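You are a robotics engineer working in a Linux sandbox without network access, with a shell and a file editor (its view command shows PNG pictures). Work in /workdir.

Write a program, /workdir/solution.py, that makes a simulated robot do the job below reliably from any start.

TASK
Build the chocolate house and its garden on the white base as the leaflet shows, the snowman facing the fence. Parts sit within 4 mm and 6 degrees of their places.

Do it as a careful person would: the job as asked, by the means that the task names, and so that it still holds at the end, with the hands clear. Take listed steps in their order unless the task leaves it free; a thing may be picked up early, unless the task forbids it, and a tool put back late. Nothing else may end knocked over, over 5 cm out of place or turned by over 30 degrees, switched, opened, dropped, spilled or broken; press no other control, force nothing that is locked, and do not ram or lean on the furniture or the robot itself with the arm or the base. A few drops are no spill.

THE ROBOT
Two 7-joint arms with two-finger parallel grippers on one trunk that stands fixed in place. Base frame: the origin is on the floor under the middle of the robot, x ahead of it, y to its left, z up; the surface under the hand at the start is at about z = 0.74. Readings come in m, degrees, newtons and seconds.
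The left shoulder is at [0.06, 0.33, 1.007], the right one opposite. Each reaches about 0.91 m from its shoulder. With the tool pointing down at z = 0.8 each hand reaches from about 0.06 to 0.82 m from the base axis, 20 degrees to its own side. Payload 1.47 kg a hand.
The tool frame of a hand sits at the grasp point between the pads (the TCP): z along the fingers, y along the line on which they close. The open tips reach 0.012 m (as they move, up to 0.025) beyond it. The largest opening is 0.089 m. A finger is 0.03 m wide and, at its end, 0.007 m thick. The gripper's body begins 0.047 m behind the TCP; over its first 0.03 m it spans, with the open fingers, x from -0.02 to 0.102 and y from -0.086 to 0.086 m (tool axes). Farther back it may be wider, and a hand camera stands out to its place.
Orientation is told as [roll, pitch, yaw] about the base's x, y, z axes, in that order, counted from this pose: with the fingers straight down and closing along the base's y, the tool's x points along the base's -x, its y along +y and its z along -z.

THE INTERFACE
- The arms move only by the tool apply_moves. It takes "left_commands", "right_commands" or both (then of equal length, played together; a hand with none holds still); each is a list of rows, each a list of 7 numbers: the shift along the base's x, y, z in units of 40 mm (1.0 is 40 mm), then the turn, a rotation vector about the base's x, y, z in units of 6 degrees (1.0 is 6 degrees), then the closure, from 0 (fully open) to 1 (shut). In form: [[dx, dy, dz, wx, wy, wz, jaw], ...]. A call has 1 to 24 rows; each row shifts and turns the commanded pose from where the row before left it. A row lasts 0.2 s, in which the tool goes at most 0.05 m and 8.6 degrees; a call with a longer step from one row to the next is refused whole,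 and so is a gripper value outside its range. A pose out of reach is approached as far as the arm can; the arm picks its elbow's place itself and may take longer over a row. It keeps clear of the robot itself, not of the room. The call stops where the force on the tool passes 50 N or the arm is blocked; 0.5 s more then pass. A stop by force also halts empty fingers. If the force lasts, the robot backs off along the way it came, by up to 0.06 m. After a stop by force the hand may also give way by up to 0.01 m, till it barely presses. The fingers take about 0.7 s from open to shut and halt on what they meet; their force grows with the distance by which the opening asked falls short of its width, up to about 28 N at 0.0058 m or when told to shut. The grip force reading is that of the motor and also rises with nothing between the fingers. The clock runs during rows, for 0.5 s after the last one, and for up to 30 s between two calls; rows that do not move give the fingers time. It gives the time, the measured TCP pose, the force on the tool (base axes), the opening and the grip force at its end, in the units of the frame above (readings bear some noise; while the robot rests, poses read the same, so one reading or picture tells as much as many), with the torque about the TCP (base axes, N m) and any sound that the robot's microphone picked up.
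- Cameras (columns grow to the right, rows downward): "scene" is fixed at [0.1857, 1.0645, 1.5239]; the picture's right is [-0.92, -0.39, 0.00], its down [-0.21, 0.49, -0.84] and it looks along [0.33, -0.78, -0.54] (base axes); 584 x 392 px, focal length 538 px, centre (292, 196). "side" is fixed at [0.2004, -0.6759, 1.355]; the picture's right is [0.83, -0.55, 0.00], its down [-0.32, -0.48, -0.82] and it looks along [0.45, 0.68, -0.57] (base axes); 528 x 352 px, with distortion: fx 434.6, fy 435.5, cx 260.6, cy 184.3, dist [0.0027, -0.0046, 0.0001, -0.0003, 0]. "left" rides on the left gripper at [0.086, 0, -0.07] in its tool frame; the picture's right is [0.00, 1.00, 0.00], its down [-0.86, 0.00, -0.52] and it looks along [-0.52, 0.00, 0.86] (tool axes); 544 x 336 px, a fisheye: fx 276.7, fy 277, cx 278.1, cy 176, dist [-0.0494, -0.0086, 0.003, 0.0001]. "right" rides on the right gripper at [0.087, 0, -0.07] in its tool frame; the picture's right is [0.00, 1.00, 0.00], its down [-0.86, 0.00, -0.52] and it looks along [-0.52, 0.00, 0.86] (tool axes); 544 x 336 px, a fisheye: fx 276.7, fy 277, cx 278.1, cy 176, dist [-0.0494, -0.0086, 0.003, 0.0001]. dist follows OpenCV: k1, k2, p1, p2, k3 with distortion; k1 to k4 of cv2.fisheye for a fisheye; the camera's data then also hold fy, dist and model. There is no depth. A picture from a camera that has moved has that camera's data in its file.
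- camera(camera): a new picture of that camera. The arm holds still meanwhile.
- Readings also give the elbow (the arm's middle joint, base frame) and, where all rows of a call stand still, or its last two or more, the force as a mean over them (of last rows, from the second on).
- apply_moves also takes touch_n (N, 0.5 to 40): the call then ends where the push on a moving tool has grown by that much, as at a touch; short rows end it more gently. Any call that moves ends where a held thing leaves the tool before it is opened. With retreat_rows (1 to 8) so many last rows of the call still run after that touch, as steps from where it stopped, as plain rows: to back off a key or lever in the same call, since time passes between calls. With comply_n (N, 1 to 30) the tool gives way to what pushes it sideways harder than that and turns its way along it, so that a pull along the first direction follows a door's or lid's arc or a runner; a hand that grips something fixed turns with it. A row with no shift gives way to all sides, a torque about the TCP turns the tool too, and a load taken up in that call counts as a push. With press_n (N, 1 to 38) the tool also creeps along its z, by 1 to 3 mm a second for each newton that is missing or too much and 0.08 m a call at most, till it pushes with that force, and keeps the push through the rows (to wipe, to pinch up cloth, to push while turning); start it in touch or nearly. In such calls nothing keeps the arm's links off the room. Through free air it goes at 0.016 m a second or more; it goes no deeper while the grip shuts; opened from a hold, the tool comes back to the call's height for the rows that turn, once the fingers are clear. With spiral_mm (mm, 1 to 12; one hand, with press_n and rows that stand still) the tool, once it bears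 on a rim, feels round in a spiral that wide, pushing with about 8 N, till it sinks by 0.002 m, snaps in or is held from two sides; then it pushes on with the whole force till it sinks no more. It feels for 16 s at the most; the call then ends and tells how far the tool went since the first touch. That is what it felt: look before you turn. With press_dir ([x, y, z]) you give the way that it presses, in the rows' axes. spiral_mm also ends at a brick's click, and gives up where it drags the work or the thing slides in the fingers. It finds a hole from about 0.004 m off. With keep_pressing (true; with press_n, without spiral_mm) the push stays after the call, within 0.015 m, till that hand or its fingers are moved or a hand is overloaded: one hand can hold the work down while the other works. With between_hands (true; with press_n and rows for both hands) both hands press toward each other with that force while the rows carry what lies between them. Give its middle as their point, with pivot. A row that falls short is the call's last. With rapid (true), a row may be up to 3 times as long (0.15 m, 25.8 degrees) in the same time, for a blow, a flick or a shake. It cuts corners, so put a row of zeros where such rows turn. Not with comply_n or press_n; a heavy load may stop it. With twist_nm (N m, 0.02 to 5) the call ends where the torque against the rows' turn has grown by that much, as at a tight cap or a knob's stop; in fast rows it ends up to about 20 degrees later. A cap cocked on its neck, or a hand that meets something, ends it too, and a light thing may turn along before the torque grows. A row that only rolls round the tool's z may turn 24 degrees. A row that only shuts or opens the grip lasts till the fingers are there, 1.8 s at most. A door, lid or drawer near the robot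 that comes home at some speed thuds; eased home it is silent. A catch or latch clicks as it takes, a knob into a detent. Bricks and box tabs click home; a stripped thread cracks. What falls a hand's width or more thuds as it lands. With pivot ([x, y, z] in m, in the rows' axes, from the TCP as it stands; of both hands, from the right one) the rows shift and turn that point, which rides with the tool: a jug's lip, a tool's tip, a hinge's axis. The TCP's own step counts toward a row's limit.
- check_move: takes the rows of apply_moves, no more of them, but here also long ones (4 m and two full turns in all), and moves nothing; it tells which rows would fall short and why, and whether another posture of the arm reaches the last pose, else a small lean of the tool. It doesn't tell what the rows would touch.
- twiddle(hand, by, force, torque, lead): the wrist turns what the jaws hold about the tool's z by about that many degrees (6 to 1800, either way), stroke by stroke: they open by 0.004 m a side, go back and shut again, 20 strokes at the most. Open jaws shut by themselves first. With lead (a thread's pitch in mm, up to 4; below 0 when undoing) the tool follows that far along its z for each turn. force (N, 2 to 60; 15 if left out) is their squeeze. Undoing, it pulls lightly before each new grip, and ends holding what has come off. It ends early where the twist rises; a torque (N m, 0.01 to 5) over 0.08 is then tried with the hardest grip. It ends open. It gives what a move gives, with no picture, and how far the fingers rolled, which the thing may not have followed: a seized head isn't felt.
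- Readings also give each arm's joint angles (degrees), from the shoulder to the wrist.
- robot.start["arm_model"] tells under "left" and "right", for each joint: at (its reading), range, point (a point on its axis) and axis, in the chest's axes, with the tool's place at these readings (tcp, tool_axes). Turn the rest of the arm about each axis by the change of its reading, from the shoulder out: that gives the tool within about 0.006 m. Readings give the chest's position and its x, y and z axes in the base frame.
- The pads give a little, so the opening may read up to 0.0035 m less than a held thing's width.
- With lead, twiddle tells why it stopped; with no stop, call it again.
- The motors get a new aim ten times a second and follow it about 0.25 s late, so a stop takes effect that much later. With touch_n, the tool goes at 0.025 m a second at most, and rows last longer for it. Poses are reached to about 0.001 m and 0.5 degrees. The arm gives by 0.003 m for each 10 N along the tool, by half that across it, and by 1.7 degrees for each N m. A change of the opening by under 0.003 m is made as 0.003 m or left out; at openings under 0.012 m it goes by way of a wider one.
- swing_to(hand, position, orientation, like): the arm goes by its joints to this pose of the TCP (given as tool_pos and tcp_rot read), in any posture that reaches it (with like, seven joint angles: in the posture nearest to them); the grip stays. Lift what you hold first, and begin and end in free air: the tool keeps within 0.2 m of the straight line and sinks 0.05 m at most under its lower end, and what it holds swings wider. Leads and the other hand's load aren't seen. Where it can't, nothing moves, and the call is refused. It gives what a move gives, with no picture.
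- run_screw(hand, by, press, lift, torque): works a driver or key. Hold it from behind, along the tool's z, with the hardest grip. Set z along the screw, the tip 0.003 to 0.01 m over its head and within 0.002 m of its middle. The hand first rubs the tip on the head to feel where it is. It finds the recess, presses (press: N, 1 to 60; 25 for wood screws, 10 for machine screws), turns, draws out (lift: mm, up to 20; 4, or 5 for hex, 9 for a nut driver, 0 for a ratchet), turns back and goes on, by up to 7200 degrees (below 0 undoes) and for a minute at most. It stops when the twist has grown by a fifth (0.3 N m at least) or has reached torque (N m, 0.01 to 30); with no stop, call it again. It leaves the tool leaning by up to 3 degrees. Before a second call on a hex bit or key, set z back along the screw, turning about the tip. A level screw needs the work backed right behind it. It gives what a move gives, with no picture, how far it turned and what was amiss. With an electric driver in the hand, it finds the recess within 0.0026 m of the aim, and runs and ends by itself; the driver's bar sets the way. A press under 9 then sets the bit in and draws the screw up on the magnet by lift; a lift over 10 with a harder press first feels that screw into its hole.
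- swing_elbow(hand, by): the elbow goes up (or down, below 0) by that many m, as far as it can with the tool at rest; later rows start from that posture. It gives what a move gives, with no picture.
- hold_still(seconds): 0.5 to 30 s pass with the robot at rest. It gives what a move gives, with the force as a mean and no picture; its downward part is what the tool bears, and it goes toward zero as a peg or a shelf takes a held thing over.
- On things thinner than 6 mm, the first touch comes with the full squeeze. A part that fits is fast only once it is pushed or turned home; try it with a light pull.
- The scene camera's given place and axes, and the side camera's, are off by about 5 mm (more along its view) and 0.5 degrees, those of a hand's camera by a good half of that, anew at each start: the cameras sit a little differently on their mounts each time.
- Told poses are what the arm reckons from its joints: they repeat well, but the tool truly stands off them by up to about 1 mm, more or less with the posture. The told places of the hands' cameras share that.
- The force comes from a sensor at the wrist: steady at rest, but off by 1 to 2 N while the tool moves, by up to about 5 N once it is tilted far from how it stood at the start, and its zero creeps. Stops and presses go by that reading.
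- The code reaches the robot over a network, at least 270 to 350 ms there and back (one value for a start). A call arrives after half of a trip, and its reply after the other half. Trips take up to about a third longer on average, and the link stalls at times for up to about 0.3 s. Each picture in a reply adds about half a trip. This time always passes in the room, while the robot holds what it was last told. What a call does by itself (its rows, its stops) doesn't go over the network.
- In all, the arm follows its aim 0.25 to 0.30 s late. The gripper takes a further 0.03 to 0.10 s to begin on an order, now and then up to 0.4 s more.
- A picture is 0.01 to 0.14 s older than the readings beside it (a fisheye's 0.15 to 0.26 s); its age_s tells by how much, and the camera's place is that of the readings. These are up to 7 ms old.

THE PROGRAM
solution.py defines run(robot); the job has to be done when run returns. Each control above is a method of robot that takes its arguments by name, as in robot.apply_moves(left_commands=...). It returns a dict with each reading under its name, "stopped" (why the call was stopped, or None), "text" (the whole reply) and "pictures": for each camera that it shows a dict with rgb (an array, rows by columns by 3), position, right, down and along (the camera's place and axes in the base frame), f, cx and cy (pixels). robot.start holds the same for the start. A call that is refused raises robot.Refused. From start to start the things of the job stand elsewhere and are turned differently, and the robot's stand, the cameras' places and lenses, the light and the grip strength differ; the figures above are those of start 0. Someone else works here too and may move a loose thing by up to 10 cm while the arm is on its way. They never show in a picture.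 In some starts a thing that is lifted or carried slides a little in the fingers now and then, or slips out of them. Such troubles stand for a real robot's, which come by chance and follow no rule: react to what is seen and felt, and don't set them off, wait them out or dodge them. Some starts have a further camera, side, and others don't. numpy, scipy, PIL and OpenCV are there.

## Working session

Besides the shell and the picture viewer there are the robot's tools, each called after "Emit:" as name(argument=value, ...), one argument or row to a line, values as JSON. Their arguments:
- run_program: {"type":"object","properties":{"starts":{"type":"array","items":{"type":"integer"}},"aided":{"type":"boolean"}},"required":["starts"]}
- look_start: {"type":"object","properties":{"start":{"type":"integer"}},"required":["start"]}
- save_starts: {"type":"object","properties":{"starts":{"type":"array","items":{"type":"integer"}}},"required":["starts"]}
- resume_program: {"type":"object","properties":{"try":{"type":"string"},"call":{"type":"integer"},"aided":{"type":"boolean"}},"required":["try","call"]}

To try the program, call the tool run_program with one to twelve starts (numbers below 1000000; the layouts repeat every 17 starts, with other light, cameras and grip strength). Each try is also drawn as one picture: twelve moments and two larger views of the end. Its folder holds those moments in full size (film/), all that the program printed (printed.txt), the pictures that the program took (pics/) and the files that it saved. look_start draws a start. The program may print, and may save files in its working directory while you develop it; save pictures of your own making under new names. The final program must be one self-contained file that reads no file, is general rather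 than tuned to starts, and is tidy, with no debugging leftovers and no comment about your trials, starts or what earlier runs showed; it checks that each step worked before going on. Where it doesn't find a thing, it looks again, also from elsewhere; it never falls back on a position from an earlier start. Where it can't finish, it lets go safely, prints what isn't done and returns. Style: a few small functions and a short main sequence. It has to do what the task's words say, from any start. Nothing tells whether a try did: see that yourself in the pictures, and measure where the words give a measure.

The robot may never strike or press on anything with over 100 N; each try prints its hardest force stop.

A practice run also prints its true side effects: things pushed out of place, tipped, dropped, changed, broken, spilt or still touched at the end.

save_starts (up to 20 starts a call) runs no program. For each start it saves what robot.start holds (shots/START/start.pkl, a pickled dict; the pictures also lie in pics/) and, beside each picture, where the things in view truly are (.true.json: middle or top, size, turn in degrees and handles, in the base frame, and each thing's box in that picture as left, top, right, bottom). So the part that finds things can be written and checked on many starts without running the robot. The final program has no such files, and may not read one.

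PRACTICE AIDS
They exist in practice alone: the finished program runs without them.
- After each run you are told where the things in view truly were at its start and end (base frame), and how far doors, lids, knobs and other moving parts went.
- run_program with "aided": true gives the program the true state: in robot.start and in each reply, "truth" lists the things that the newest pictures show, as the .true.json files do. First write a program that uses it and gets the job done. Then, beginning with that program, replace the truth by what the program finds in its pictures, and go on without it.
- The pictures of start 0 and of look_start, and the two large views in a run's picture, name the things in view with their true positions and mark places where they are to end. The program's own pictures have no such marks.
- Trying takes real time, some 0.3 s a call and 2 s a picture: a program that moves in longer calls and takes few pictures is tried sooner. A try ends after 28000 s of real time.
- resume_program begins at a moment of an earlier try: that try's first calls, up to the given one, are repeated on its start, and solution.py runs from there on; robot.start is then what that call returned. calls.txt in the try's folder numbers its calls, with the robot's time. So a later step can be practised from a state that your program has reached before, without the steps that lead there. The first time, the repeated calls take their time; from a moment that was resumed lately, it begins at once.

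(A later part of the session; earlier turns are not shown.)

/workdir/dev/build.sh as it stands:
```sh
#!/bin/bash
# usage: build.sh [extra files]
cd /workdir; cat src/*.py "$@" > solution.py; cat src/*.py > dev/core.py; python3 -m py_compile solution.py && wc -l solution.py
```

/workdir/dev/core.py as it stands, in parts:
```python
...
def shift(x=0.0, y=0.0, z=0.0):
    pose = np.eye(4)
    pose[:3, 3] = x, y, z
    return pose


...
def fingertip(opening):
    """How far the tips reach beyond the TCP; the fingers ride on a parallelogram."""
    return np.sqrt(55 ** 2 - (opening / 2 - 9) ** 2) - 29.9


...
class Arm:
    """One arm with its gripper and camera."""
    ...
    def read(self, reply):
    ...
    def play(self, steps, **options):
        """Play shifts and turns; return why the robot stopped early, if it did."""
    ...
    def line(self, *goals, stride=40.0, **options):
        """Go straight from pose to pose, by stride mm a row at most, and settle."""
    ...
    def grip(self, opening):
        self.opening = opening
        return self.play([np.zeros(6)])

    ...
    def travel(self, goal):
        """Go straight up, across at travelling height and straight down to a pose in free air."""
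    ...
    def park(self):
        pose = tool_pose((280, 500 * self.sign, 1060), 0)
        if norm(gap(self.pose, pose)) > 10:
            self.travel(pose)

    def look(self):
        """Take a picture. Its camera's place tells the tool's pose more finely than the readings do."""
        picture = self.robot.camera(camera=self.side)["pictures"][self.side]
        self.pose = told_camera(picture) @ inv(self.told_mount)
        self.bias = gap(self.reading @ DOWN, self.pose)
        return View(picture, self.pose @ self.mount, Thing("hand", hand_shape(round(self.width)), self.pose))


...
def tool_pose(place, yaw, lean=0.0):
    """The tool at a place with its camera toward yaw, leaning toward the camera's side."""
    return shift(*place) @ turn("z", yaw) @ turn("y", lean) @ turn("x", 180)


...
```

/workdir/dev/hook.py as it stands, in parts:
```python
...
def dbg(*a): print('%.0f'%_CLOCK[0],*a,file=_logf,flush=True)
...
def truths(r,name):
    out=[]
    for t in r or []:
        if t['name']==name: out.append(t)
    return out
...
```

```bash
cd /workdir; grep -v "fit#" runs/013_start13/log.txt | cut -c1-200 | awk '$1>=620' | sed 's/the commanded pose now.*//; s/array//' | grep -v "aim\|down\|touch_n"; sed -n '160,168p' runs/013_start13/calls.txt | cut -c1-300
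```

```text
622 picked [-0.26 -0.03  0.05  0.11  0.2   0.39] 23.7 22.9
626   truth-held roof (([ 1.5, -0.6, -0.3]), 'tilt', 0, 'dyaw -0.3') w 23.7
637   truth-held roof (([ 1.1,  0.7, -7.7]), 'tilt', 36, 'dyaw -0.2') w 23.7
641   truth-held roof (([ 0.6,  1.2, -7.8]), 'tilt', 36, 'dyaw 0.1') w 23.7
644   truth-held roof (([ 1.1,  1.1, -7.7]), 'tilt', 36, 'dyaw -0.2') w 23.7
651   truth-held roof (([ 1. ,  0.7, -7.5]), 'tilt', 30, 'dyaw -0.0') w 23.7
659   truth-held roof (([ 1.3,  0.6, -7.8]), 'tilt', 30, 'dyaw 0.1') w 23.7
666   truth-held roof (([ 1.8,  1.1, -7.5]), 'tilt', 30, 'dyaw 0.1') w 23.7
673   truth-held roof (([ 1.2,  1.1, -7.8]), 'tilt', 29, 'dyaw -0.7') w 23.7
722 move roof left cost 1.16 [   1.87   -0.     40.39   -0.   -168.     -0.  ] True
727 picked [-0.21 -0.59 -0.47  0.07 -0.07  0.01] 23.7 22.6
732   truth-held roof (([-1.4,  0.1, -2.3]), 'tilt', 0, 'dyaw 0.0') w 23.7
740   truth-held roof (([ 0.1, -2.1, -2.3]), 'tilt', 37, 'dyaw -0.6') w 23.7
744   truth-held roof (([-0.3, -1.5, -2.9]), 'tilt', 37, 'dyaw -0.5') w 23.7
752   truth-held roof (([ 0.2, -2.5, -2.5]), 'tilt', 37, 'dyaw -0.5') w 23.7
759   truth-held roof (([-0.8, -1.8, -2.7]), 'tilt', 36, 'dyaw -0.4') w 23.7
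767   truth-held roof (([-0.5, -2.6, -2.7]), 'tilt', 36, 'dyaw -0.3') w 23.7
774   truth-held roof (([ 0.1, -2.5, -2.6]), 'tilt', 36, 'dyaw 0.3') w 23.7
802 move wafer left cost 2.07 [ -6.05   0.    30.52 178.66  -0.    21.94] True
808 picked [ 0.35 -0.09 -0.03  0.28 -0.04  0.48] 11.5 2.6
812   truth-held wafer (([ 0.8,  0.5, -0.5]), 'tilt', 90, 'dyaw 89.7') w 11.5
820   truth-held wafer (([ 0.5,  0.6, -1. ]), 'tilt', 90, 'dyaw -88.4') w 11.5
825   truth-held wafer (([ 1.1,  0.6, -0.6]), 'tilt', 90, 'dyaw -85.3') w 11.5
859 move tree right cost 2.93 [  2.04   0.    73.61 179.01   0.   -18.82] False
866 picked [ 0.13 -0.46 -0.51  0.05  0.04 -0.11] 6.7 22.8
870   truth-held tree (([-0.7, -0.4,  1.5]), 'tilt', 0, 'dyaw 0.1') w 6.7
879   truth-held tree (([-1. , -0. ,  0.3]), 'tilt', 0, 'dyaw 0.4') w 6.7
886   truth-held tree (([-0.3, -0.1,  1.2]), 'tilt', 0, 'dyaw -0.4') w 6.7
886 TROUBLE the base is not where it was
906 move tree right cost 0.91 [  2.04   0.    73.61 179.01   0.   -18.82] True
913 picked [-0.31  0.44 -0.06  0.12  0.09  0.09] 6.7 22.4
917   truth-held tree (([-1.3,  0.5,  0.6]), 'tilt', 0, 'dyaw -0.1') w 6.7
926   truth-held tree (([-1.6, -0.3,  0.7]), 'tilt', 0, 'dyaw -0.4') w 6.7
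932   truth-held tree (([-1. ,  0.4,  0.4]), 'tilt', 0, 'dyaw -0.4') w 6.7
939   truth-held tree (([-1.1,  0.4, -0. ]), 'tilt', 0, 'dyaw -0.5') w 6.7
946   truth-held tree (([-0.4,  0.3,  0.2]), 'tilt', 0, 'dyaw 0.2') w 6.7
948   truth-held tree (([-0.7, -0.1,  0.4]), 'tilt', 1, 'dyaw 0.4') w 6.7
951   truth-held tree (([-0.3,  0.3,  0.4]), 'tilt', 1, 'dyaw -0.5') w 6.7
974    call 422 apply_moves {'press_n': 12, 'spiral_mm': 3, 'press_dir': [-0.0, -0.0, -0.9999999999999999]} the right tool went since the first touch: [0.0008, -0.0038, -0.0002]
974 spiral [ 2.15  5.15 11.53  1.18  0.61 -0.98] [1.2 0.  7.3]
976   truth-held tree (([-1.1, -0.2,  6.8]), 'tilt', 1, 'dyaw 0.2') w 6.7
979   truth-held tree (([-0.5, -0.2,  6.9]), 'tilt', 1, 'dyaw 0.2') w 6.7
982   truth-held tree (([-0.2, -0.1,  6.7]), 'tilt', 1, 'dyaw -0.3') w 6.7
1004    call 431 apply_moves {'press_n': 12, 'spiral_mm': 3, 'press_dir': [-0.0, -0.0, -0.9999999999999999]} the right tool went since the first touch: [0.0015, -0.0033, -0.0001]
1004 spiral [ 3.49  3.15 12.7   0.63  0.44 -0.09] [0.6 0.3 7.5]
1006   truth-held tree (([-0.7, -0.3,  6.9]), 'tilt', 1, 'dyaw -0.4') w 6.7
1008   truth-held tree (([-1.3,  0.3,  6.8]), 'tilt', 1, 'dyaw 0.3') w 6.7
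1011   truth-held tree (([-0.6, -0.1,  6.8]), 'tilt', 0, 'dyaw 0.3') w 6.7
1034    call 440 apply_moves {'press_n': 12, 'spiral_mm': 3, 'press_dir': [-0.0, -0.0, -0.9999999999999999]} the right tool went since the first touch: [0.0007, -0.0038, -0.0003]
1034 spiral [ 3.79  2.07 12.89  0.81  0.24 -0.69] [1.6 1.1 7.5]
1063 move snowman's body left cost 0.16 [  0.     0.    39.52 180.     0.     0.  ] True
1068 picked [-0.6  -0.44 -0.61  0.03 -0.05 -0.16] 33.6 2.9
1072   truth-held snowman's body (([-0.4, -0.9, -1.6]), 'tilt', 1, 'dyaw -67.2') w 33.6
1082   truth-held snowman's body (([ 0.4,  0.6, -1.7]), 'tilt', 1, 'dyaw -67.7') w 33.6
1088   truth-held snowman's body (([ 0.1, -0.3, -0.5]), 'tilt', 1, 'dyaw -68.2') w 33.6
1091   truth-held snowman's body (([-0.2, -0.1,  1.6]), 'tilt', 0, 'dyaw -68.6') w 33.6
1174 TROUBLE no hand can bring the snowman's head to its place
1232 move candy stick right cost 0.27 [  0.     0.    61.95 180.     0.     0.  ] True
1238 picked [-0.79  0.04 -0.23  0.02  0.03 -0.32] 9.9 22.5
1243   truth-held candy stick (([1. , 0.1, 0.5]), 'tilt', 0, 'dyaw -7.3') w 9.9
1250   truth-held candy stick (([ 0.7, -0.8,  0.9]), 'tilt', 0, 'dyaw -19.4') w 9.9
1257   truth-held candy stick (([ 0. , -0.7,  0.6]), 'tilt', 0, 'dyaw -19.9') w 9.9
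1289 move candy stick right cost 0.14 [  0.     0.    61.95 180.     0.     0.  ] True
1295 picked [ 0.24 -0.04 -0.35 -0.03 -0.04  0.38] 9.9 22.8
1300   truth-held candy stick (([0.4, 0.3, 0.2]), 'tilt', 0, 'dyaw -28.7') w 9.9
1306   truth-held candy stick (([ 0.4, -0.5, -0.3]), 'tilt', 0, 'dyaw -28.7') w 9.9
1313   truth-held candy stick (([-0.3, -0.4, -0.2]), 'tilt', 0, 'dyaw -28.7') w 9.9
1344 move fence right cost 1.17 [ -2.92   0.    51.57 179.32  -0.    15.69] True
1350 picked [ 0.37 -0.01  0.22 -0.01 -0.06  0.33] 6.7 22.9
1355    call 559 apply_moves {} heard: thud | stopped in row 5 (right hand): the held thing left the tool; the commanded pose is now the measured one
1355   truth-held fence (([  -0.2,    9. , -120.8]), 'tilt', 90, 'dyaw -1.1') w 0.0
1355 TROUBLE the fence left the hand
1376 move fence right cost 0.89 [  2.92   0.    51.57 179.32   0.   -15.69] True
1381 picked [-0.15  0.18  0.09  0.01  0.11  0.  ] 6.7 22.6
1385   truth-held fence (([-1.1, -0.4,  1.7]), 'tilt', 0, 'dyaw -0.5') w 6.7
1394   truth-held fence (([-1.5,  0.2, -4.4]), 'tilt', 1, 'dyaw 0.1') w 6.7
1394 TROUBLE the base is not where it was
160 418.4 s apply_moves
161 419.9 s apply_moves
162 420.3 s camera
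163 422.4 s apply_moves
164 424.2 s apply_moves
165 424.6 s camera
166 425.1 s camera
167 426.9 s apply_moves
168 429.8 s apply_moves
```

View /workdir/runs/013_start13/film.png

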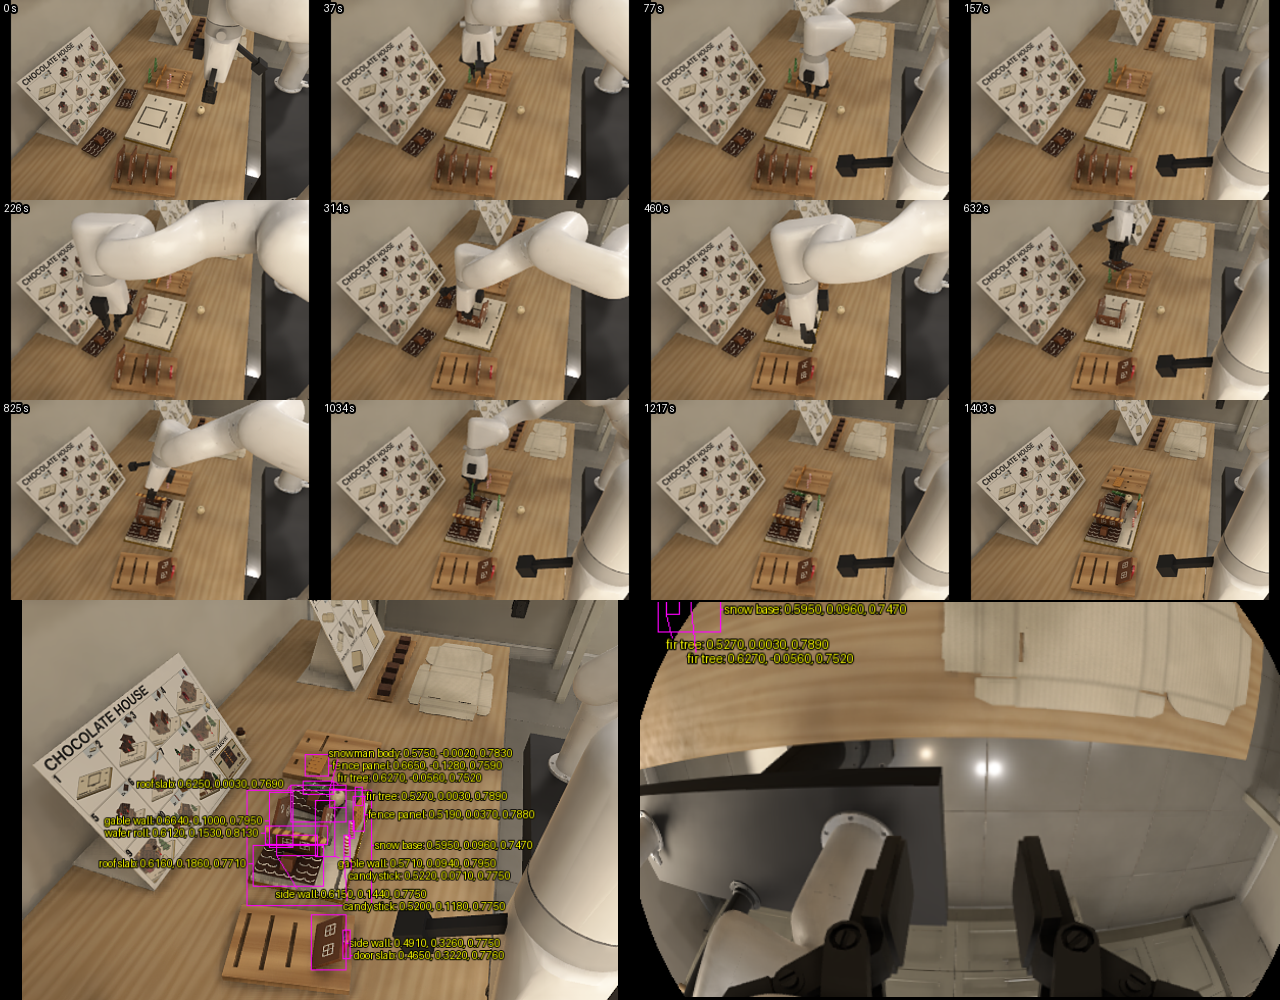

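```bash
cd /workdir; for s in 0 1 3 4 9; do echo == $s; python3 - $s <<'E'
import sys,re
L=open(f'/workdir/runs/013_start{sys.argv[1]}/log.txt').read().split('\n')
cur=None;out=[]
for l in L:
    if ' move ' in l: 
        cur=[l.split()[0],' '.join(l.split()[2:4])]; out.append(cur)
    elif 'picked' in l and cur: cur.append('w%s f%s'%tuple(x[:4] for x in l.split()[-2:]))
    elif 'truth-held' in l and cur and len(cur)<7:
        m=re.search(r'array\(\[(.*?)\]\)',l); cur.append(re.sub(r'\s+','',m.group(1)) if m else '-')
    elif ('left the tool' in l or 'thud' in l or 'TROUBLE' in l or '50 N' in l or 'passed' in l) and cur: cur.append('<'+re.sub(r'call \d+ ','',l)[:90]+'>')
for c in out: print(' '.join(c))
E
done
```

```text
== 0
168 gable left w6.8 f28.3 1.,0.4,-2.3 0.4,0.1,-1.5 0.5,0.,-2.2
224 gable left w6.8 f27.8 0.5,0.3,-2.2 -0.4,-0.6,-2.4 -0.6,-0.9,-2.2
280 side wall w6.8 f27.8 0.3,0.8,-1.5 1.1,-0.1,-1.4 0.5,0.,-1.7
333 side wall w6.8 f27.7 0.,0.8,-1. 0.5,-0.2,-0.8 0.,0.3,-0.7
386 door left w27.7 f27.7 -0.6,-0.7,-0.9 -0.1,0.3,-0.9 0.1,0.5,-0.7
461 roof left w23.8 f27.4 -0.5,0.2,-1.2 0.8,0.6,-1.2 -0.2,0.5,-0.7 0.6,0.7,-0.7
587 roof right w23.8 f27.6 0.8,-1.,-0.6 0.2,0.9,0.2 0.5,1.1,-0.2
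646 roof left w23.8 f28.0 -0.7,-0.4,-2.1 -0.8,-1.6,-1.5 -0.7,-1.2,-1.7 -0.4,-1.3,-1.5
727 wafer left w10.8 f5.0 1.3,-0.1,-0.9 1.6,-0.8,-1.7 1.1,-0.4,-1.
783 tree left w6.8 f27.8 0.5,-0.8,-0.4 0.2,-0.8,-0.4 -0.,-0.8,-0.8 0.4,-0.7,-1.3
928 tree right w6.8 f27.7 -0.7,-0.6,0.4 0.4,-0.6,-0.1 -0.4,-1.1,0.5 0.4,-1.,-0.
1088 snowman's body w33.5 f4.4 0.6,-1.2,0.5 0.2,-0.7,0.8 0.1,-0.9,0.1 0.4,-0.2,11.1
1214 snowman's head w14.8 f6.9 - - - -
1299 candy stick w10.1 f28.0 0.7,1.1,0.8 0.9,-0.,1.1 1.4,-0.4,1.6 1.1,-0.2,1.1
1415 candy stick w10.1 f28.1 0.4,0.3,2.2 0.2,-0.5,1.9 0.4,-0.2,1.8
1475 fence left w6.8 f28.2 1.5,0.4,-1.3 1.7,0.7,-0.9 1.5,1.1,-0.7 1.1,0.5,-1.3
1537 fence right w6.8 f27.4 -1.1,-1.3,1.2 0.1,-0.6,1.2 0.2,-1.3,1.8 <1561 TROUBLE the base is not where it was>
== 1
167 gable left w6.7 f27.9 0.5,-0.2,0.6 0.6,-0.2,0.3 0.3,-0.3,0.8
221 gable left w6.7 f28.1 -0.4,-0.5,1. 0.3,-0.5,0.6 -0.5,-0.8,0.6
275 side wall w6.7 f28.1 -0.,-0.3,1.4 -0.9,-0.4,0.7 0.2,-0.4,1.4
330 side wall w6.7 f28.0 0.3,0.9,1.4 -0.2,0.,1.8 0.8,-0.,1.7
383 door left w27.5 f27.8 -0.2,-0.7,1.2 -0.5,-0.6,1. 0.4,-0.3,1.5
440 roof right w23.5 f28.3 -0.5,0.4,-1.8 -0.3,1.4,-1.3 -0.5,1.4,-2.3 -0.3,0.7,-1.6
544 roof left w23.5 f27.5 -0.,0.2,-0.8 0.2,0.5,-1.7 0.1,0.8,-1. 0.1,1.2,-1.2
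629 wafer right w10.7 f5.1 0.8,0.5,1.8 0.7,-1.3,1.4 1.4,-2.3,1.2
681 tree right w6.7 f27.9 1.,0.6,0.4 1.2,0.6,0.2 1.8,-0.4,0.2 1.7,-0.5,1.
830 tree right w6.7 f27.7 0.5,-0.1,0.6 -0.2,-0.4,0.5 -0.,-0.5,0.4 -0.1,0.2,0.3
926 snowman's body w33.5 f5.2 -0.8,-0.3,0.5 -0.7,0.1,0.9 -1.2,-0.8,0.5 -1.5,0.2,4.
1050 snowman's head w14.7 f4.7 - - - -
1131 candy stick w10.0 f28.3 -0.8,-0.8,0.8 -1.1,0.6,0.9 -1.,0.3,0.8 -0.6,0.4,0.5
1197 candy stick w10.0 f28.0 -0.6,-0.7,0.8 0.2,0.6,0.8 -1.,0.2,0.6
1255 fence right w6.7 f27.7 -0.,0.8,1.2 0.6,0.3,1.7 <1272 TROUBLE the base is not where it was> <1275    apply_moves {} heard: thud>
1292 fence right w6.7 f28.2 0.7,0.8,0.3 -0.9,-0.4,1. -0.5,-0.1,0.9
== 3
202 gable left w6.7 f25.5 -0.6,0.9,-0. 0.4,1.,-0.5 0.1,0.5,-0.1
255 gable left w6.7 f25.9 -0.4,0.,-0.3 0.6,1.,0.2 1.1,0.,0.1
308 side wall w6.7 f25.9 -0.6,-0.2,0.3 -0.1,0.1,0.4 -0.6,0.4,-0.1
362 side wall w6.7 f26.3 -0.3,0.4,0.9 0.4,0.1,1.1 -0.4,-0.7,1.5
418 door left w27.5 f25.5 -0.1,0.1,0.7 -0.1,0.6,0.8 0.7,0.8,0.1 <560 TROUBLE the roof can't be made out>
586 roof right w23.5 f25.9 0.9,0.3,-3.2 <602 TROUBLE the right arm fell short: None> <604    apply_moves {} heard: thud> <608    apply_moves {} heard: thud>
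626 wafer left w14.1 f0.0 <635    apply_moves {} stopped in row 1 (left hand): the held thing left the tool; the comm> -0.4,0.3,-103.8 -277.6,-72.9,-146.4 -277.7,-73.6,-109.2
682 tree right w6.7 f25.7 -0.5,0.4,-2.3 -1.2,0.7,-2.4 -1.1,-0.4,-2.6
741 tree right w6.7 f25.8 -0.5,-0.8,-1.5 0.9,0.2,-1.3 0.4,-0.1,-1.8
800 snowman's body w33.6 f4.7 0.4,-0.,-2.1 -1.3,0.5,-2.2 -0.6,-0.4,-2.
938 snowman's head w15.1 f6.9 - - -
1003 candy stick w9.70 f25.4 -0.9,-0.1,0.1 -0.2,0.3,0.6 -0.9,0.3,0.1
1061 candy stick w10.1 f26.1 -0.1,0.3,-1. -0.6,-1.2,-0.6 -1.,-0.3,-0.9
1124 fence right w6.7 f26.0 -0.1,-0.6,-0.3 -1.6,-0.5,-1. -0.6,0.3,-0.1
1182 fence right w6.7 f26.3 -0.6,-0.9,-0.7 0.9,-0.7,-0.4 1.1,-0.1,-0.2
== 4
175 gable left w6.8 f27.8 -0.6,-0.3,-1.5 0.1,-0.2,-2.3 -0.6,0.2,-2.5 <211 TROUBLE no hand can bring the gable to its place>
232 side wall w6.8 f28.3 -0.5,0.,-1.8 -0.2,0.3,-1.6 0.,0.3,-0.9
284 side wall w6.8 f27.8 0.3,-0.7,-0.3 -0.1,0.4,-0.6 0.1,0.5,-0.9
336 door left w27.9 f28.3 0.2,0.1,-0.5 -0.,0.1,-0.2 -0.,0.6,-0.5 0.8,-0.1,-0.9
426 roof right w23.7 f27.6 1.2,0.5,1.7 1.4,-1.,1.8 1.4,-1.2,1.8
479 roof right w23.7 f28.0 -1.4,0.8,2.9 -0.1,0.9,2.7 -0.6,0.9,2.5
537 roof left w23.7 f27.6 1.2,-0.2,-0.1 1.,-0.2,-0.6 0.9,-0.2,-0.1 0.5,-0.5,-0.1
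624 wafer right w9.2 f13.4 0.7,-0.6,4.1 <635 TROUBLE the wafer left the hand> <637    apply_moves {} heard: thud>
656 tree right w6.8 f28.2 0.7,0.3,2.6 0.7,-0.8,2.5 1.5,-0.2,2.6 0.6,-0.,2.2
715 tree right w6.8 f28.2 1.1,0.1,2.2 -0.4,-0.1,2.7 -0.6,0.5,2.7 0.2,0.7,4.2 <754    apply_moves {} stops so far: 1, the hardest at 50 N | stopped in row 3 (right hand)> <756    apply_moves {} stops so far: 1, the hardest at 50 N> <758    apply_moves {'touch_n': 8} stops so far: 1, the hardest at 50 N | stopped in row 5 > <760    apply_moves {} stops so far: 1, the hardest at 50 N> <763    apply_moves {} stops so far: 1, the hardest at 50 N> <766    apply_moves {} stops so far: 1, the hardest at 50 N> <768    apply_moves {'touch_n': 8} stops so far: 1, the hardest at 50 N | stopped in row 6 > <785    apply_moves {'press_n': 12, 'spiral_mm': 3, 'press_dir': [-0.0, -0.0, -0.9999999999> <787    apply_moves {} stops so far: 1, the hardest at 50 N> <790    apply_moves {} stops so far: 1, the hardest at 50 N> <792    apply_moves {} stops so far: 1, the hardest at 50 N> <796    apply_moves {} stops so far: 1, the hardest at 50 N> <797    apply_moves {'touch_n': 8} stops so far: 1, the hardest at 50 N | stopped in row 5 > <815    apply_moves {'press_n': 12, 'spiral_mm': 3, 'press_dir': [-0.0, -0.0, -0.9999999999> <816    apply_moves {} stops so far: 1, the hardest at 50 N> <819    apply_moves {} stops so far: 1, the hardest at 50 N> <822    apply_moves {} stops so far: 1, the hardest at 50 N> <825    apply_moves {} stops so far: 1, the hardest at 50 N> <826    apply_moves {'touch_n': 8} stops so far: 1, the hardest at 50 N | stopped in row 5 > <844    apply_moves {'press_n': 12, 'spiral_mm': 3, 'press_dir': [-0.0, -0.0, -0.9999999999> <846    apply_moves {} stops so far: 1, the hardest at 50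 N> <848    apply_moves {} stops so far: 1, the hardest at 50 N> <854    apply_moves {} stops so far: 1, the hardest at 50 N> <856    swing_to {'hand': 'right', 'position': [0.6433615694267365, -0.434031299503875, 1.0> <859    apply_moves {} stops so far: 1, the hardest at 50 N> <862    apply_moves {} stops so far: 1, the hardest at 50 N> <868    swing_to {'hand': 'right', 'position': [0.6420164903487905, -0.437593449188834, 1.0> <871    apply_moves {} stops so far: 1, the hardest at 50 N>
871 snowman's body <875    apply_moves {'touch_n': 7} stops so far: 1, the hardest at 50 N> <877    apply_moves {} stops so far: 1, the hardest at 50 N | stopped in row 1 (right hand)> w32.8 f1.3 <879    apply_moves {} stops so far: 1, the hardest at 50 N> <881    apply_moves {} stops so far: 1, the hardest at 50 N> <884    apply_moves {} stops so far: 1, the hardest at 50 N> <890    swing_to {'hand': 'right', 'position': [0.4635189342387997, 0.07596708646003139, 1.> <892    apply_moves {} stops so far: 1, the hardest at 50 N> <899    apply_moves {'touch_n': 7} stops so far: 1, the hardest at 50 N> <902    apply_moves {} stops so far: 1, the hardest at 50 N> <906    apply_moves {'touch_n': 4} stops so far: 1, the hardest at 50 N | stopped in row 12> <907    apply_moves {} stops so far: 1, the hardest at 50 N> <910    apply_moves {} stops so far: 1, the hardest at 50 N> <913    apply_moves {} stops so far: 1, the hardest at 50 N> <916    apply_moves {'touch_n': 4} stops so far: 1, the hardest at 50 N | stopped in row 12> <918    apply_moves {} stops so far: 1, the hardest at 50 N> <921    apply_moves {} stops so far: 1, the hardest at 50 N> <924    apply_moves {'touch_n': 4} stops so far: 1, the hardest at 50 N | stopped in row 11> <926    apply_moves {} stops so far: 1, the hardest at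 50 N> <928    apply_moves {} stops so far: 1, the hardest at 50 N> <932    apply_moves {'touch_n': 4} stops so far: 1, the hardest at 50 N | stopped in row 12> <933    apply_moves {} stops so far: 1, the hardest at 50 N> <936    apply_moves {} stops so far: 1, the hardest at 50 N> <939    apply_moves {'touch_n': 4} stops so far: 1, the hardest at 50 N | stopped in row 10> <940    apply_moves {} stops so far: 1, the hardest at 50 N> <943    apply_moves {} stops so far: 1, the hardest at 50 N> <952    apply_moves {} stops so far: 1, the hardest at 50 N> <954    swing_to {'hand': 'right', 'position': [0.28, -0.5, 1.06], 'orientation': [1.272221> <958    swing_to {'hand': 'left', 'position': [0.65131755018622, 0.25270294540914523, 1.0],> <961    apply_moves {} stops so far: 1, the hardest at 50 N> <964    apply_moves {} stops so far: 1, the hardest at 50 N> <969    swing_to {'hand': 'left', 'position': [0.48, 0.28, 1.0], 'orientation': [7.01670929> <974    swing_to {'hand': 'left', 'position': [0.59, 0.33, 1.0], 'orientation': [1.27222187> <977    swing_to {'hand': 'left', 'position': [0.51, 0.06, 1.0], 'orientation': [0.0, 24.99> <987    swing_to {'hand': 'left', 'position': [0.6997243254572856, 0.23417157007072162, 1.0> <990    apply_moves {} stops so far: 1, the hardest at 50 N> <996    apply_moves {} stops so far: 1, the hardest at 50 N> <1001    swing_to {'hand': 'left', 'position': [0.7292622695021306, 0.23295371794088626, 1.> <1003    apply_moves {} stops so far: 1, the hardest at 50 N> <1011    apply_moves {} stops so far: 1, the hardest at 50 N> <1014    swing_to {'hand': 'left', 'position': [0.696782153387646, 0.23301802149537232, 1.0> <1016    apply_moves {} stops so far: 1, the hardest at 50 N> <1024    apply_moves {} stops so far: 1, the hardest at 50 N> <1026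    swing_to {'hand': 'left', 'position': [0.7280302733384623, 0.21849704740930975, 1.> <1028    apply_moves {} stops so far: 1, the hardest at 50 N> <1036    apply_moves {} stops so far: 1, the hardest at 50 N> <1040    swing_to {'hand': 'left', 'position': [0.6965238096078764, 0.22717680601252951, 1.> <1042    apply_moves {} stops so far: 1, the hardest at 50 N> <1050    apply_moves {} stops so far: 1, the hardest at 50 N> <1052    swing_to {'hand': 'left', 'position': [0.7103060923861642, 0.2172400993063952, 1.0> <1055    apply_moves {} stops so far: 1, the hardest at 50 N> <1063    apply_moves {} stops so far: 1, the hardest at 50 N> <1069    swing_to {'hand': 'left', 'position': [0.678620104347057, 0.22833488125332382, 1.0> <1071    apply_moves {} stops so far: 1, the hardest at 50 N> <1079    apply_moves {} stops so far: 1, the hardest at 50 N> <1083    swing_to {'hand': 'left', 'position': [0.720851288711356, 0.22189112622558282, 1.0> <1086    apply_moves {} stops so far: 1, the hardest at 50 N> <1094    apply_moves {} stops so far: 1, the hardest at 50 N> <1097    swing_to {'hand': 'left', 'position': [0.7270354511713051, 0.215102384890843, 1.0]> <1099    apply_moves {} stops so far: 1, the hardest at 50 N> <1102    apply_moves {} stops so far: 1, the hardest at 50 N> <1107    swing_to {'hand': 'left', 'position': [0.48, 0.28, 1.0], 'orientation': [7.0167092> <1113    swing_to {'hand': 'left', 'position': [0.59, 0.33, 1.0], 'orientation': [1.2722218> <1116    swing_to {'hand': 'left', 'position': [0.51, 0.06, 1.0], 'orientation': [0.0, 24.9> <1116 TROUBLE the snowman's head can't be made out> <1120    apply_moves {} stops so far: 1, the hardest at 50 N> <1133    swing_to {'hand': 'left', 'position': [0.47677553159921804, -0.14332796593646363, > <1136    apply_moves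 {} stops so far: 1, the hardest at 50 N> <1139    apply_moves {} stops so far: 1, the hardest at 50 N> <1145    swing_to {'hand': 'left', 'position': [0.47682136140992804, -0.1429739524086088, 1> <1148    apply_moves {} stops so far: 1, the hardest at 50 N>
1148 candy stick <1153    apply_moves {'touch_n': 7} stops so far: 1, the hardest at 50 N> <1154    apply_moves {} stops so far: 1, the hardest at 50 N> w9.6 f27.8 <1157    apply_moves {} stops so far: 1, the hardest at 50 N> <1159    apply_moves {} stops so far: 1, the hardest at 50 N> <1162    apply_moves {} stops so far: 1, the hardest at 50 N> <1167    swing_to {'hand': 'left', 'position': [0.5792483920304803, 0.07665894771820855, 1.> <1169    apply_moves {} stops so far: 1, the hardest at 50 N> <1176    apply_moves {'touch_n': 7} stops so far: 1, the hardest at 50 N> <1179    apply_moves {} stops so far: 1, the hardest at 50 N> <1183    apply_moves {'touch_n': 8} stops so far: 1, the hardest at 50 N> <1184    apply_moves {} stops so far: 1, the hardest at 50 N> <1187    apply_moves {} stops so far: 1, the hardest at 50 N> <1191    apply_moves {'touch_n': 8} stops so far: 1, the hardest at 50 N> <1193    apply_moves {} stops so far: 1, the hardest at 50 N> <1195    apply_moves {} stops so far: 1, the hardest at 50 N> <1201    apply_moves {} stops so far: 1, the hardest at 50 N> <1205    swing_to {'hand': 'left', 'position': [0.28, 0.5, 1.06], 'orientation': [1.2722218> <1208    swing_to {'hand': 'right', 'position': [0.519512597217438, -0.23370789334580078, 1> <1211    apply_moves {} stops so far: 1, the hardest at 50 N> <1214    apply_moves {} stops so far: 1, the hardest at 50 N> <1217    swing_to {'hand': 'right', 'position': [0.5189661558650768, -0.23465686838460803, > <1220    apply_moves {} stops so far: 1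, the hardest at 50 N>
1220 candy stick <1224    apply_moves {'touch_n': 7} stops so far: 1, the hardest at 50 N> <1226    apply_moves {} stops so far: 1, the hardest at 50 N> w10.0 f28.1 <1228    apply_moves {} stops so far: 1, the hardest at 50 N> <1230    apply_moves {} stops so far: 1, the hardest at 50 N> <1233    apply_moves {} stops so far: 1, the hardest at 50 N> <1235    swing_to {'hand': 'right', 'position': [0.5054183702992032, 0.04932092894539642, 1> <1237    apply_moves {} stops so far: 1, the hardest at 50 N> <1244    apply_moves {'touch_n': 7} stops so far: 1, the hardest at 50 N> <1247    apply_moves {} stops so far: 1, the hardest at 50 N> <1250    apply_moves {} stops so far: 1, the hardest at 50 N> <1252    apply_moves {'touch_n': 8} stops so far: 1, the hardest at 50 N | stopped in row 9> <1254    apply_moves {} stops so far: 1, the hardest at 50 N> <1257    apply_moves {} stops so far: 1, the hardest at 50 N> <1261    apply_moves {'touch_n': 8} stops so far: 1, the hardest at 50 N> <1263    apply_moves {} stops so far: 1, the hardest at 50 N> <1265    apply_moves {} stops so far: 1, the hardest at 50 N> <1271    apply_moves {} stops so far: 1, the hardest at 50 N> <1273    swing_to {'hand': 'right', 'position': [0.5699155756550239, -0.2097221612907567, 1> <1275    apply_moves {} stops so far: 1, the hardest at 50 N> <1278    apply_moves {} stops so far: 1, the hardest at 50 N> <1281    swing_to {'hand': 'right', 'position': [0.5770704320745679, -0.2108694074563577, 1> <1284    apply_moves {} stops so far: 1, the hardest at 50 N>
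1284 fence right <1288    apply_moves {'touch_n': 7} stops so far: 1, the hardest at 50 N> <1290    apply_moves {} stops so far: 1, the hardest at 50 N> w6.8 f27.4 <1292    apply_moves {} stops so far: 1, the hardest at 50 N> <1294    apply_moves {} stops so far: 1, the hardest at 50 N> <1297    apply_moves {} stops so far: 1, the hardest at 50 N> <1299    swing_to {'hand': 'right', 'position': [0.5615972861573759, -0.01194432727504767, > <1302    apply_moves {} stops so far: 1, the hardest at 50 N> <1309    apply_moves {'touch_n': 7} stops so far: 1, the hardest at 50 N> <1311    apply_moves {} stops so far: 1, the hardest at 50 N> <1315    apply_moves {'touch_n': 8} stops so far: 1, the hardest at 50 N> <1316    apply_moves {} stops so far: 1, the hardest at 50 N> <1319    apply_moves {} stops so far: 1, the hardest at 50 N> <1323    apply_moves {} stops so far: 1, the hardest at 50 N> <1326    swing_to {'hand': 'right', 'position': [0.5792543562224588, -0.3055290575768214, 1> <1328    apply_moves {} stops so far: 1, the hardest at 50 N> <1331    apply_moves {} stops so far: 1, the hardest at 50 N> <1334    swing_to {'hand': 'right', 'position': [0.5835950467795495, -0.304617650850942, 1.> <1336    apply_moves {} stops so far: 1, the hardest at 50 N>
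1336 fence right <1340    apply_moves {'touch_n': 7} stops so far: 1, the hardest at 50 N> <1342    apply_moves {} stops so far: 1, the hardest at 50 N> w6.8 f27.8 <1344    apply_moves {} stops so far: 1, the hardest at 50 N> <1346    apply_moves {} stops so far: 1, the hardest at 50 N> <1349    apply_moves {} stops so far: 1, the hardest at 50 N> <1351    swing_to {'hand': 'right', 'position': [0.47285107757479966, 0.08196717559737303, > <1354    apply_moves {} stops so far: 1, the hardest at 50 N> <1361    apply_moves {'touch_n': 7} stops so far: 1, the hardest at 50 N> <1364    apply_moves {} stops so far: 1, the hardest at 50 N> <1366    apply_moves {'touch_n': 8} stops so far: 1, the hardest at 50 N | stopped in row 9> <1368    apply_moves {} stops so far: 1, the hardest at 50 N> <1371    apply_moves {} stops so far: 1, the hardest at 50 N> <1373    apply_moves {'touch_n': 8} stops so far: 1, the hardest at 50 N | stopped in row 9> <1375    apply_moves {} stops so far: 1, the hardest at 50 N> <1378    apply_moves {} stops so far: 1, the hardest at 50 N> <1380    apply_moves {'touch_n': 8} stops so far: 1, the hardest at 50 N | stopped in row 9> <1398    apply_moves {'press_n': 12, 'spiral_mm': 3, 'press_dir': [-0.0, -0.0, -0.999999999> <1400    apply_moves {} stops so far: 1, the hardest at 50 N> <1402    apply_moves {} stops so far: 1, the hardest at 50 N> <1405    apply_moves {} stops so far: 1, the hardest at 50 N> <1408    swing_to {'hand': 'right', 'position': [0.28, -0.5, 1.06], 'orientation': [1.27222>
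== 9
168 gable left w6.8 f21.7 0.,1.,0.7 -0.6,0.4,0.8 -0.5,0.1,0.5
221 gable left w6.8 f21.8 -0.4,1.,0.4 0.3,-0.3,0.1 0.6,-0.6,-0.1
275 side wall w6.8 f21.9 -0.2,1.,0.3 -0.4,0.8,0.5 -0.2,0.,0.2
328 side wall w6.8 f21.4 0.1,0.7,0.9 -0.,0.9,1. 0.3,0.9,0.9
378 door left w27.5 f21.8 -0.1,-0.4,0.6 -0.,0.2,1.3 -0.9,-0.2,1. <514 TROUBLE no hand can bring the roof to its place>
543 roof left w23.5 f22.3 -0.1,0.1,-1.4 0.6,-1.6,-1.6 0.6,-1.8,-1.5 0.1,-1.4,-1.4
631 wafer right w15.6 f0.1
659 wafer right w10.8 f0.5 1.7,-1.1,-2. 1.5,-0.6,-1.8 2.3,-1.,-2.1
711 tree right w6.8 f21.9 1.1,-1.,-1.3 -0.4,0.,-1.1 -0.8,0.3,-1.5 -0.8,-0.2,-1.5
852 tree right w6.8 f21.8 1.1,-0.2,-1.3 -0.1,-0.1,-1.5 -0.7,-0.6,-1.9 -0.9,-0.5,-1.2
923 snowman's body w33.2 f3.2 0.1,-1.3,-2.4 -0.,1.1,-2. 0.4,0.9,-1.9 0.1,0.5,10.1
998 snowman's head w15.6 f3.9 - - - -
1081 candy stick w10.0 f22.0 -0.1,0.7,-1.2 -0.3,0.3,-1.5 0.,0.9,-1.4
1136 candy stick w10.0 f21.4 -0.4,1.3,-1.5 -0.8,0.5,-0.6 -0.1,0.4,-1.2
1188 fence right w6.8 f21.6 -0.2,-0.2,-0.9 -0.6,0.8,-0.6 -0.3,0.3,-1.4 <1218 TROUBLE the base is not where it was>
1239 fence right w6.8 f21.9 1.,-1.,-0.7 -0.3,0.4,-1. -0.3,-0.2,-0.6 -0.,-0.9,-1.
```

```bash
cd /workdir; for s in 3 4 9; do echo == $s; awk '/move wafer/{f=1} f{print} /move tree/{exit}' runs/013_start$s/log.txt | grep -v "fit#.*\(base\|tray\)" | cut -c1-250 | head -12; done; cat dev/x3.py; ls runs/01[0-2]*/ | head -60 | tr '\n' ' '
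```

```text
== 3
626 move wafer left cost 1.53 [  0.     0.    27.52 180.     0.     0.  ] True
634 picked [ 0.55  0.07 -0.06  0.09 -0.13 -0.03] 14.1 0.0
635    call 278 apply_moves {} stopped in row 1 (left hand): the held thing left the tool; the commanded pose is now the measured one
637   truth-held wafer (array([  -0.4,    0.3, -103.8]), 'tilt', 90, 'dyaw 89.7') w 10.1
637    fit#203 pads 1 v [80] share 0.22 [-0.    0.22 -0.   -0.01 -0.    0.03]
646   truth-held wafer (array([-277.6,  -72.9, -146.4]), 'tilt', 90, 'dyaw 79.0') w 10.1
646    fit#204 pads 1 v [81] share 0.04 [ 0.   -0.21  0.    0.01  0.   -0.02]
650   truth-held wafer (array([-277.7,  -73.6, -109.2]), 'tilt', 90, 'dyaw 79.4') w 10.1
650    fit#207 pads 1 v [82] share 0.09 [ 0.   -0.15  0.    0.01 -0.   -0.01]
650 aim [ 0.17 -0.41 14.39 -0.06  0.22 -0.16]
656 down [-0.29  0.03 -0.11 -0.06  0.22 -0.16] [-0.9  0.2 -0.3]
660    fit#210 wafer 1 v [83] share 0.17 [-1.   -0.02  0.    0.    0.   -0.  ]
== 4
624 move wafer right cost 1.86 [  3.05   0.    29.22 179.66   0.   -10.99] True
629    call 270 apply_moves {'touch_n': 7} stopped in row 7 (right hand): the force on the tool changed by as much as was asked; the commanded pose now lies on the row's line, as far along as the tool got
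630 picked [ 0.12  0.27 -1.35 -0.11 -0.04  0.25] 9.2 13.4
635   truth-held wafer (array([ 0.7, -0.6,  4.1]), 'tilt', 90, 'dyaw 88.8') w 8.5
635 TROUBLE the wafer left the hand
637    call 277 apply_moves {} heard: thud
647    fit#209 tree 1 v [79] share 0.76 [-0.01  0.01  0.    0.    0.   -0.1 ]
656    fit#212 tree 1 v [80] share 0.79 [-0.2   0.07  0.    0.    0.    0.66]
656    fit#215 tree 1 v [79, 80] share 0.77 [0.12 0.1  0.   0.   0.   0.15]
656 move tree right cost 0.01 [  0.     0.    73.82 180.     0.     0.  ] True
== 9
631 move wafer right cost 1.73 [  0.     0.    27.52 180.     0.     0.  ] True
638 picked [-0.23  0.22 -0.42 -0.36  0.02  0.07] 15.6 0.1
650    fit#229 wafer 1 v [80] share 0.59 [ 0.77  0.94  0.    0.    0.   -0.01]
659    fit#232 wafer 1 v [81] share 0.60 [-0.89  0.04  0.    0.    0.   -0.05]
659    fit#235 wafer 1 v [80, 81] share 0.59 [-0.25  0.09  0.    0.    0.   -0.09]
659 move wafer right cost 1.73 [  0.     0.    27.52 180.     0.     0.  ] True
666 picked [-0.   -0.27 -0.35 -0.15  0.14  0.28] 10.8 0.5
670   truth-held wafer (array([ 1.7, -1.1, -2. ]), 'tilt', 90, 'dyaw 89.7') w 10.8
670    fit#236 pads 1 v [83] share 0.34 [ 0.   -0.63 -0.    0.04 -0.    0.04]
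679   truth-held wafer (array([ 1.5, -0.6, -1.8]), 'tilt', 90, 'dyaw 90.0') w 10.8
679    fit#237 pads 1 v [84] share 0.35 [ 0.   -0.18 -0.    0.01  0.    0.09]
683   truth-held wafer (array([ 2.3, -1. , -2.1]), 'tilt', 90, 'dyaw -89.5') w 10.8

def experiment(robot):
    L=Arm(robot,'left'); L.travel(tool_pose((560,150,900),-90)); L.look(); p0=L.pose; E=np.eye(6); Z=0*E[0]; rng=np.random.default_rng(0); tot=np.zeros(6)
    k=int(robot.start['left_tool_pos'][0]*1e4)
    def seq(name,rows,n=9,**kw):
        nonlocal tot
        out=[]
        for i in range(n):
            d=np.r_[rng.uniform(-.6,.6,2),0,0,0,0]-tot*(1,1,0,0,0,0); r=[np.array(x,float) for x in rows]; r[0]=r[0]+d; tot=tot+d
            L.play(r+[Z]*2,**kw); L.look(); out.append(gap(p0,L.pose)-tot)
        dbg(name+'\n'+'\n'.join(' '.join('%5.2f'%v for v in r) for r in np.array(out).T))
    w=int(np.round(robot.start['left_tool_pos'][0]*1e4))
    dbg(w)
    if w==4352:
        seq('5',[5*E[2],Z,-5*E[2]]); seq('15',[15*E[2],Z,-15*E[2]]); seq('35',[35*E[2],Z,-35*E[2]]); seq('35 nopause',[35*E[2],-35*E[2]])
    else:
        seq('35+yaw8',[35*E[2]+8*E[5],Z,-35*E[2]-8*E[5]]); seq('15+yaw4',[15*E[2]+4*E[5],Z,-15*E[2]-4*E[5]]); seq('slow',[10*E[2],Z]+[-1*E[2]]*10); seq('touch5',[15*E[2],Z]+[-5*E[2]]*3,touch_n=10)
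runs/010_start0/: calls.txt film film.png log.txt pics printed.txt rec.pkl solution.py  runs/011_start0/: calls.txt film film.png log.txt pics printed.txt rec.pkl solution.py  runs/012_start0/: calls.txt film film.png log.txt pics printed.txt rec.pkl solution.py  runs/012_start1/: calls.txt film film.png log.txt pics printed.txt rec.pkl solution.py  runs/012_start2/: calls.txt film film.png log.txt pics printed.txt rec.pkl solution.py 
```

```bash
cd /workdir; cat dev/x2.py; cat runs/012_start[012]/printed.txt | cut -c1-200 | head -70
```

```text
def experiment(robot):
    L=Arm(robot,'left'); L.travel(tool_pose((560,150,900),-90)); L.travel(tool_pose((560,150,880),-90))
    def seq(name,steps,**k):
        p0=L.pose; out=[]; tot=np.zeros(6)
        for s in steps:
            s=np.atleast_2d(s); L.play(list(s)+[np.zeros(6)]*2,**k); tot+=s.sum(0); out.append(gap(p0,L.pose)-tot)
        dbg(name); dbg('\n'+'\n'.join(' '.join('%5.2f'%v for v in r) for r in np.array(out).T))
    E=np.eye(6)
    seq('zero',[0*E[0]]*3)
    for n,i,a in (('x',0,.2),('y',1,.2),('z',2,.2),('roll',3,.1),('pitch',4,.1),('yaw',5,.1)):
        seq(n,[a*E[i]]*7+[-a*E[i]]*9+[a*E[i]]*2)
    seq('down3',[-3*E[2]]*8+[24*E[2]]+[-3*E[2]]*8+[24*E[2]])
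    seq('down3 touch',[-3*E[2]]*8+[24*E[2]]+[-3*E[2]]*8+[24*E[2]],touch_n=10)
    seq('updown',[[10*E[2],-10*E[2]]]*6)
    seq('updown+y',[[10*E[2]+.3*E[1],-10*E[2]]]*5+[[10*E[2]-.3*E[1],-10*E[2]]]*5)
    seq('wiggle',[[E[5],-E[5]]]*2+[[-E[5],E[5]]]*2+[[E[3],-E[3]]]*2+[[-E[3],E[3]]]*2+[[3*E[0],-3*E[0]]]*2+[[-3*E[0],3*E[0]]]*2+[[3*E[1],-3*E[1]]]*2+[[-3*E[1],3*E[1]]]*2)
calls 75 pics 37 sim 92 real 135
calls 75 pics 37 sim 115 real 154
calls 75 pics 37 sim 118 real 156
```

```bash
cd /workdir; cat > dev/x4.py <<'E'

def experiment(robot):
    L,R=Arm(robot,'left'),Arm(robot,'right'); L.park(); A=R; Z=np.zeros(6)
    def st(tag): return '%s %.1f/%.1f@%.1f'%(tag,A.width,A.squeeze,_CLOCK[0]-t0)
    def seq(a,b,lift=False):
        nonlocal t0
        A.grip(a); A.read(robot.hold_still(seconds=.5)); t0=_CLOCK[0]; out=[st('from')]
        s=A.grip(b); out.append(st('grip'+'!'*bool(s)))
        for i in range(3): A.read(robot.hold_still(seconds=.5)); out.append(st('h'))
        s=A.play([Z]); out.append(st('z'+'!'*bool(s)))
        s=A.play([np.eye(6)[2]*3]*2+[Z]); out.append(st('up'+'!'*bool(s)))
        if lift:
            v=A.look(); out.append(str(truths(v.truth,'wafer roll')[0]['centre']))
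        s=A.play([np.eye(6)[2]*-3]*2+[Z]); out.append(st('dn'+'!'*bool(s)))
        dbg('SEQ',a,b,' | '.join(out))
    t0=0
    for a,b in ((26,10.5),(26,10.5),(20,10.5),(16,10.5),(14,10.5),(26,12.2),(16,12.2),(26,11.5),(18,11.5)): seq(a,b)
    w=truths(robot.start['truth'],'wafer roll')[0]; dbg(w)
    c=np.array(w['centre'])*1e3; tr=sorted(truths(robot.start['truth'],'fir tree'),key=lambda t:t['centre'][1])[0]; yaw=(tr['yaw']%180)-180
    tool=tool_pose((c[0],c[1],758.5),yaw)@shift(0,0,-fingertip(12))
    A.opening=26; A.travel(shift(0,0,40)@tool); A.line(tool,stride=10,touch_n=7)
    for a,b in ((20,12.5),(20,12.05),(20,11.5),(20,11),(20,10.5),(16,10.5),(26,10.5),(20,12.05)): seq(a,b,True)
    A.grip(26); A.line(shift(0,0,100)@tool)
E
dev/build.sh dev/hook.py dev/x4.py
```

```text
1198 solution.py
```

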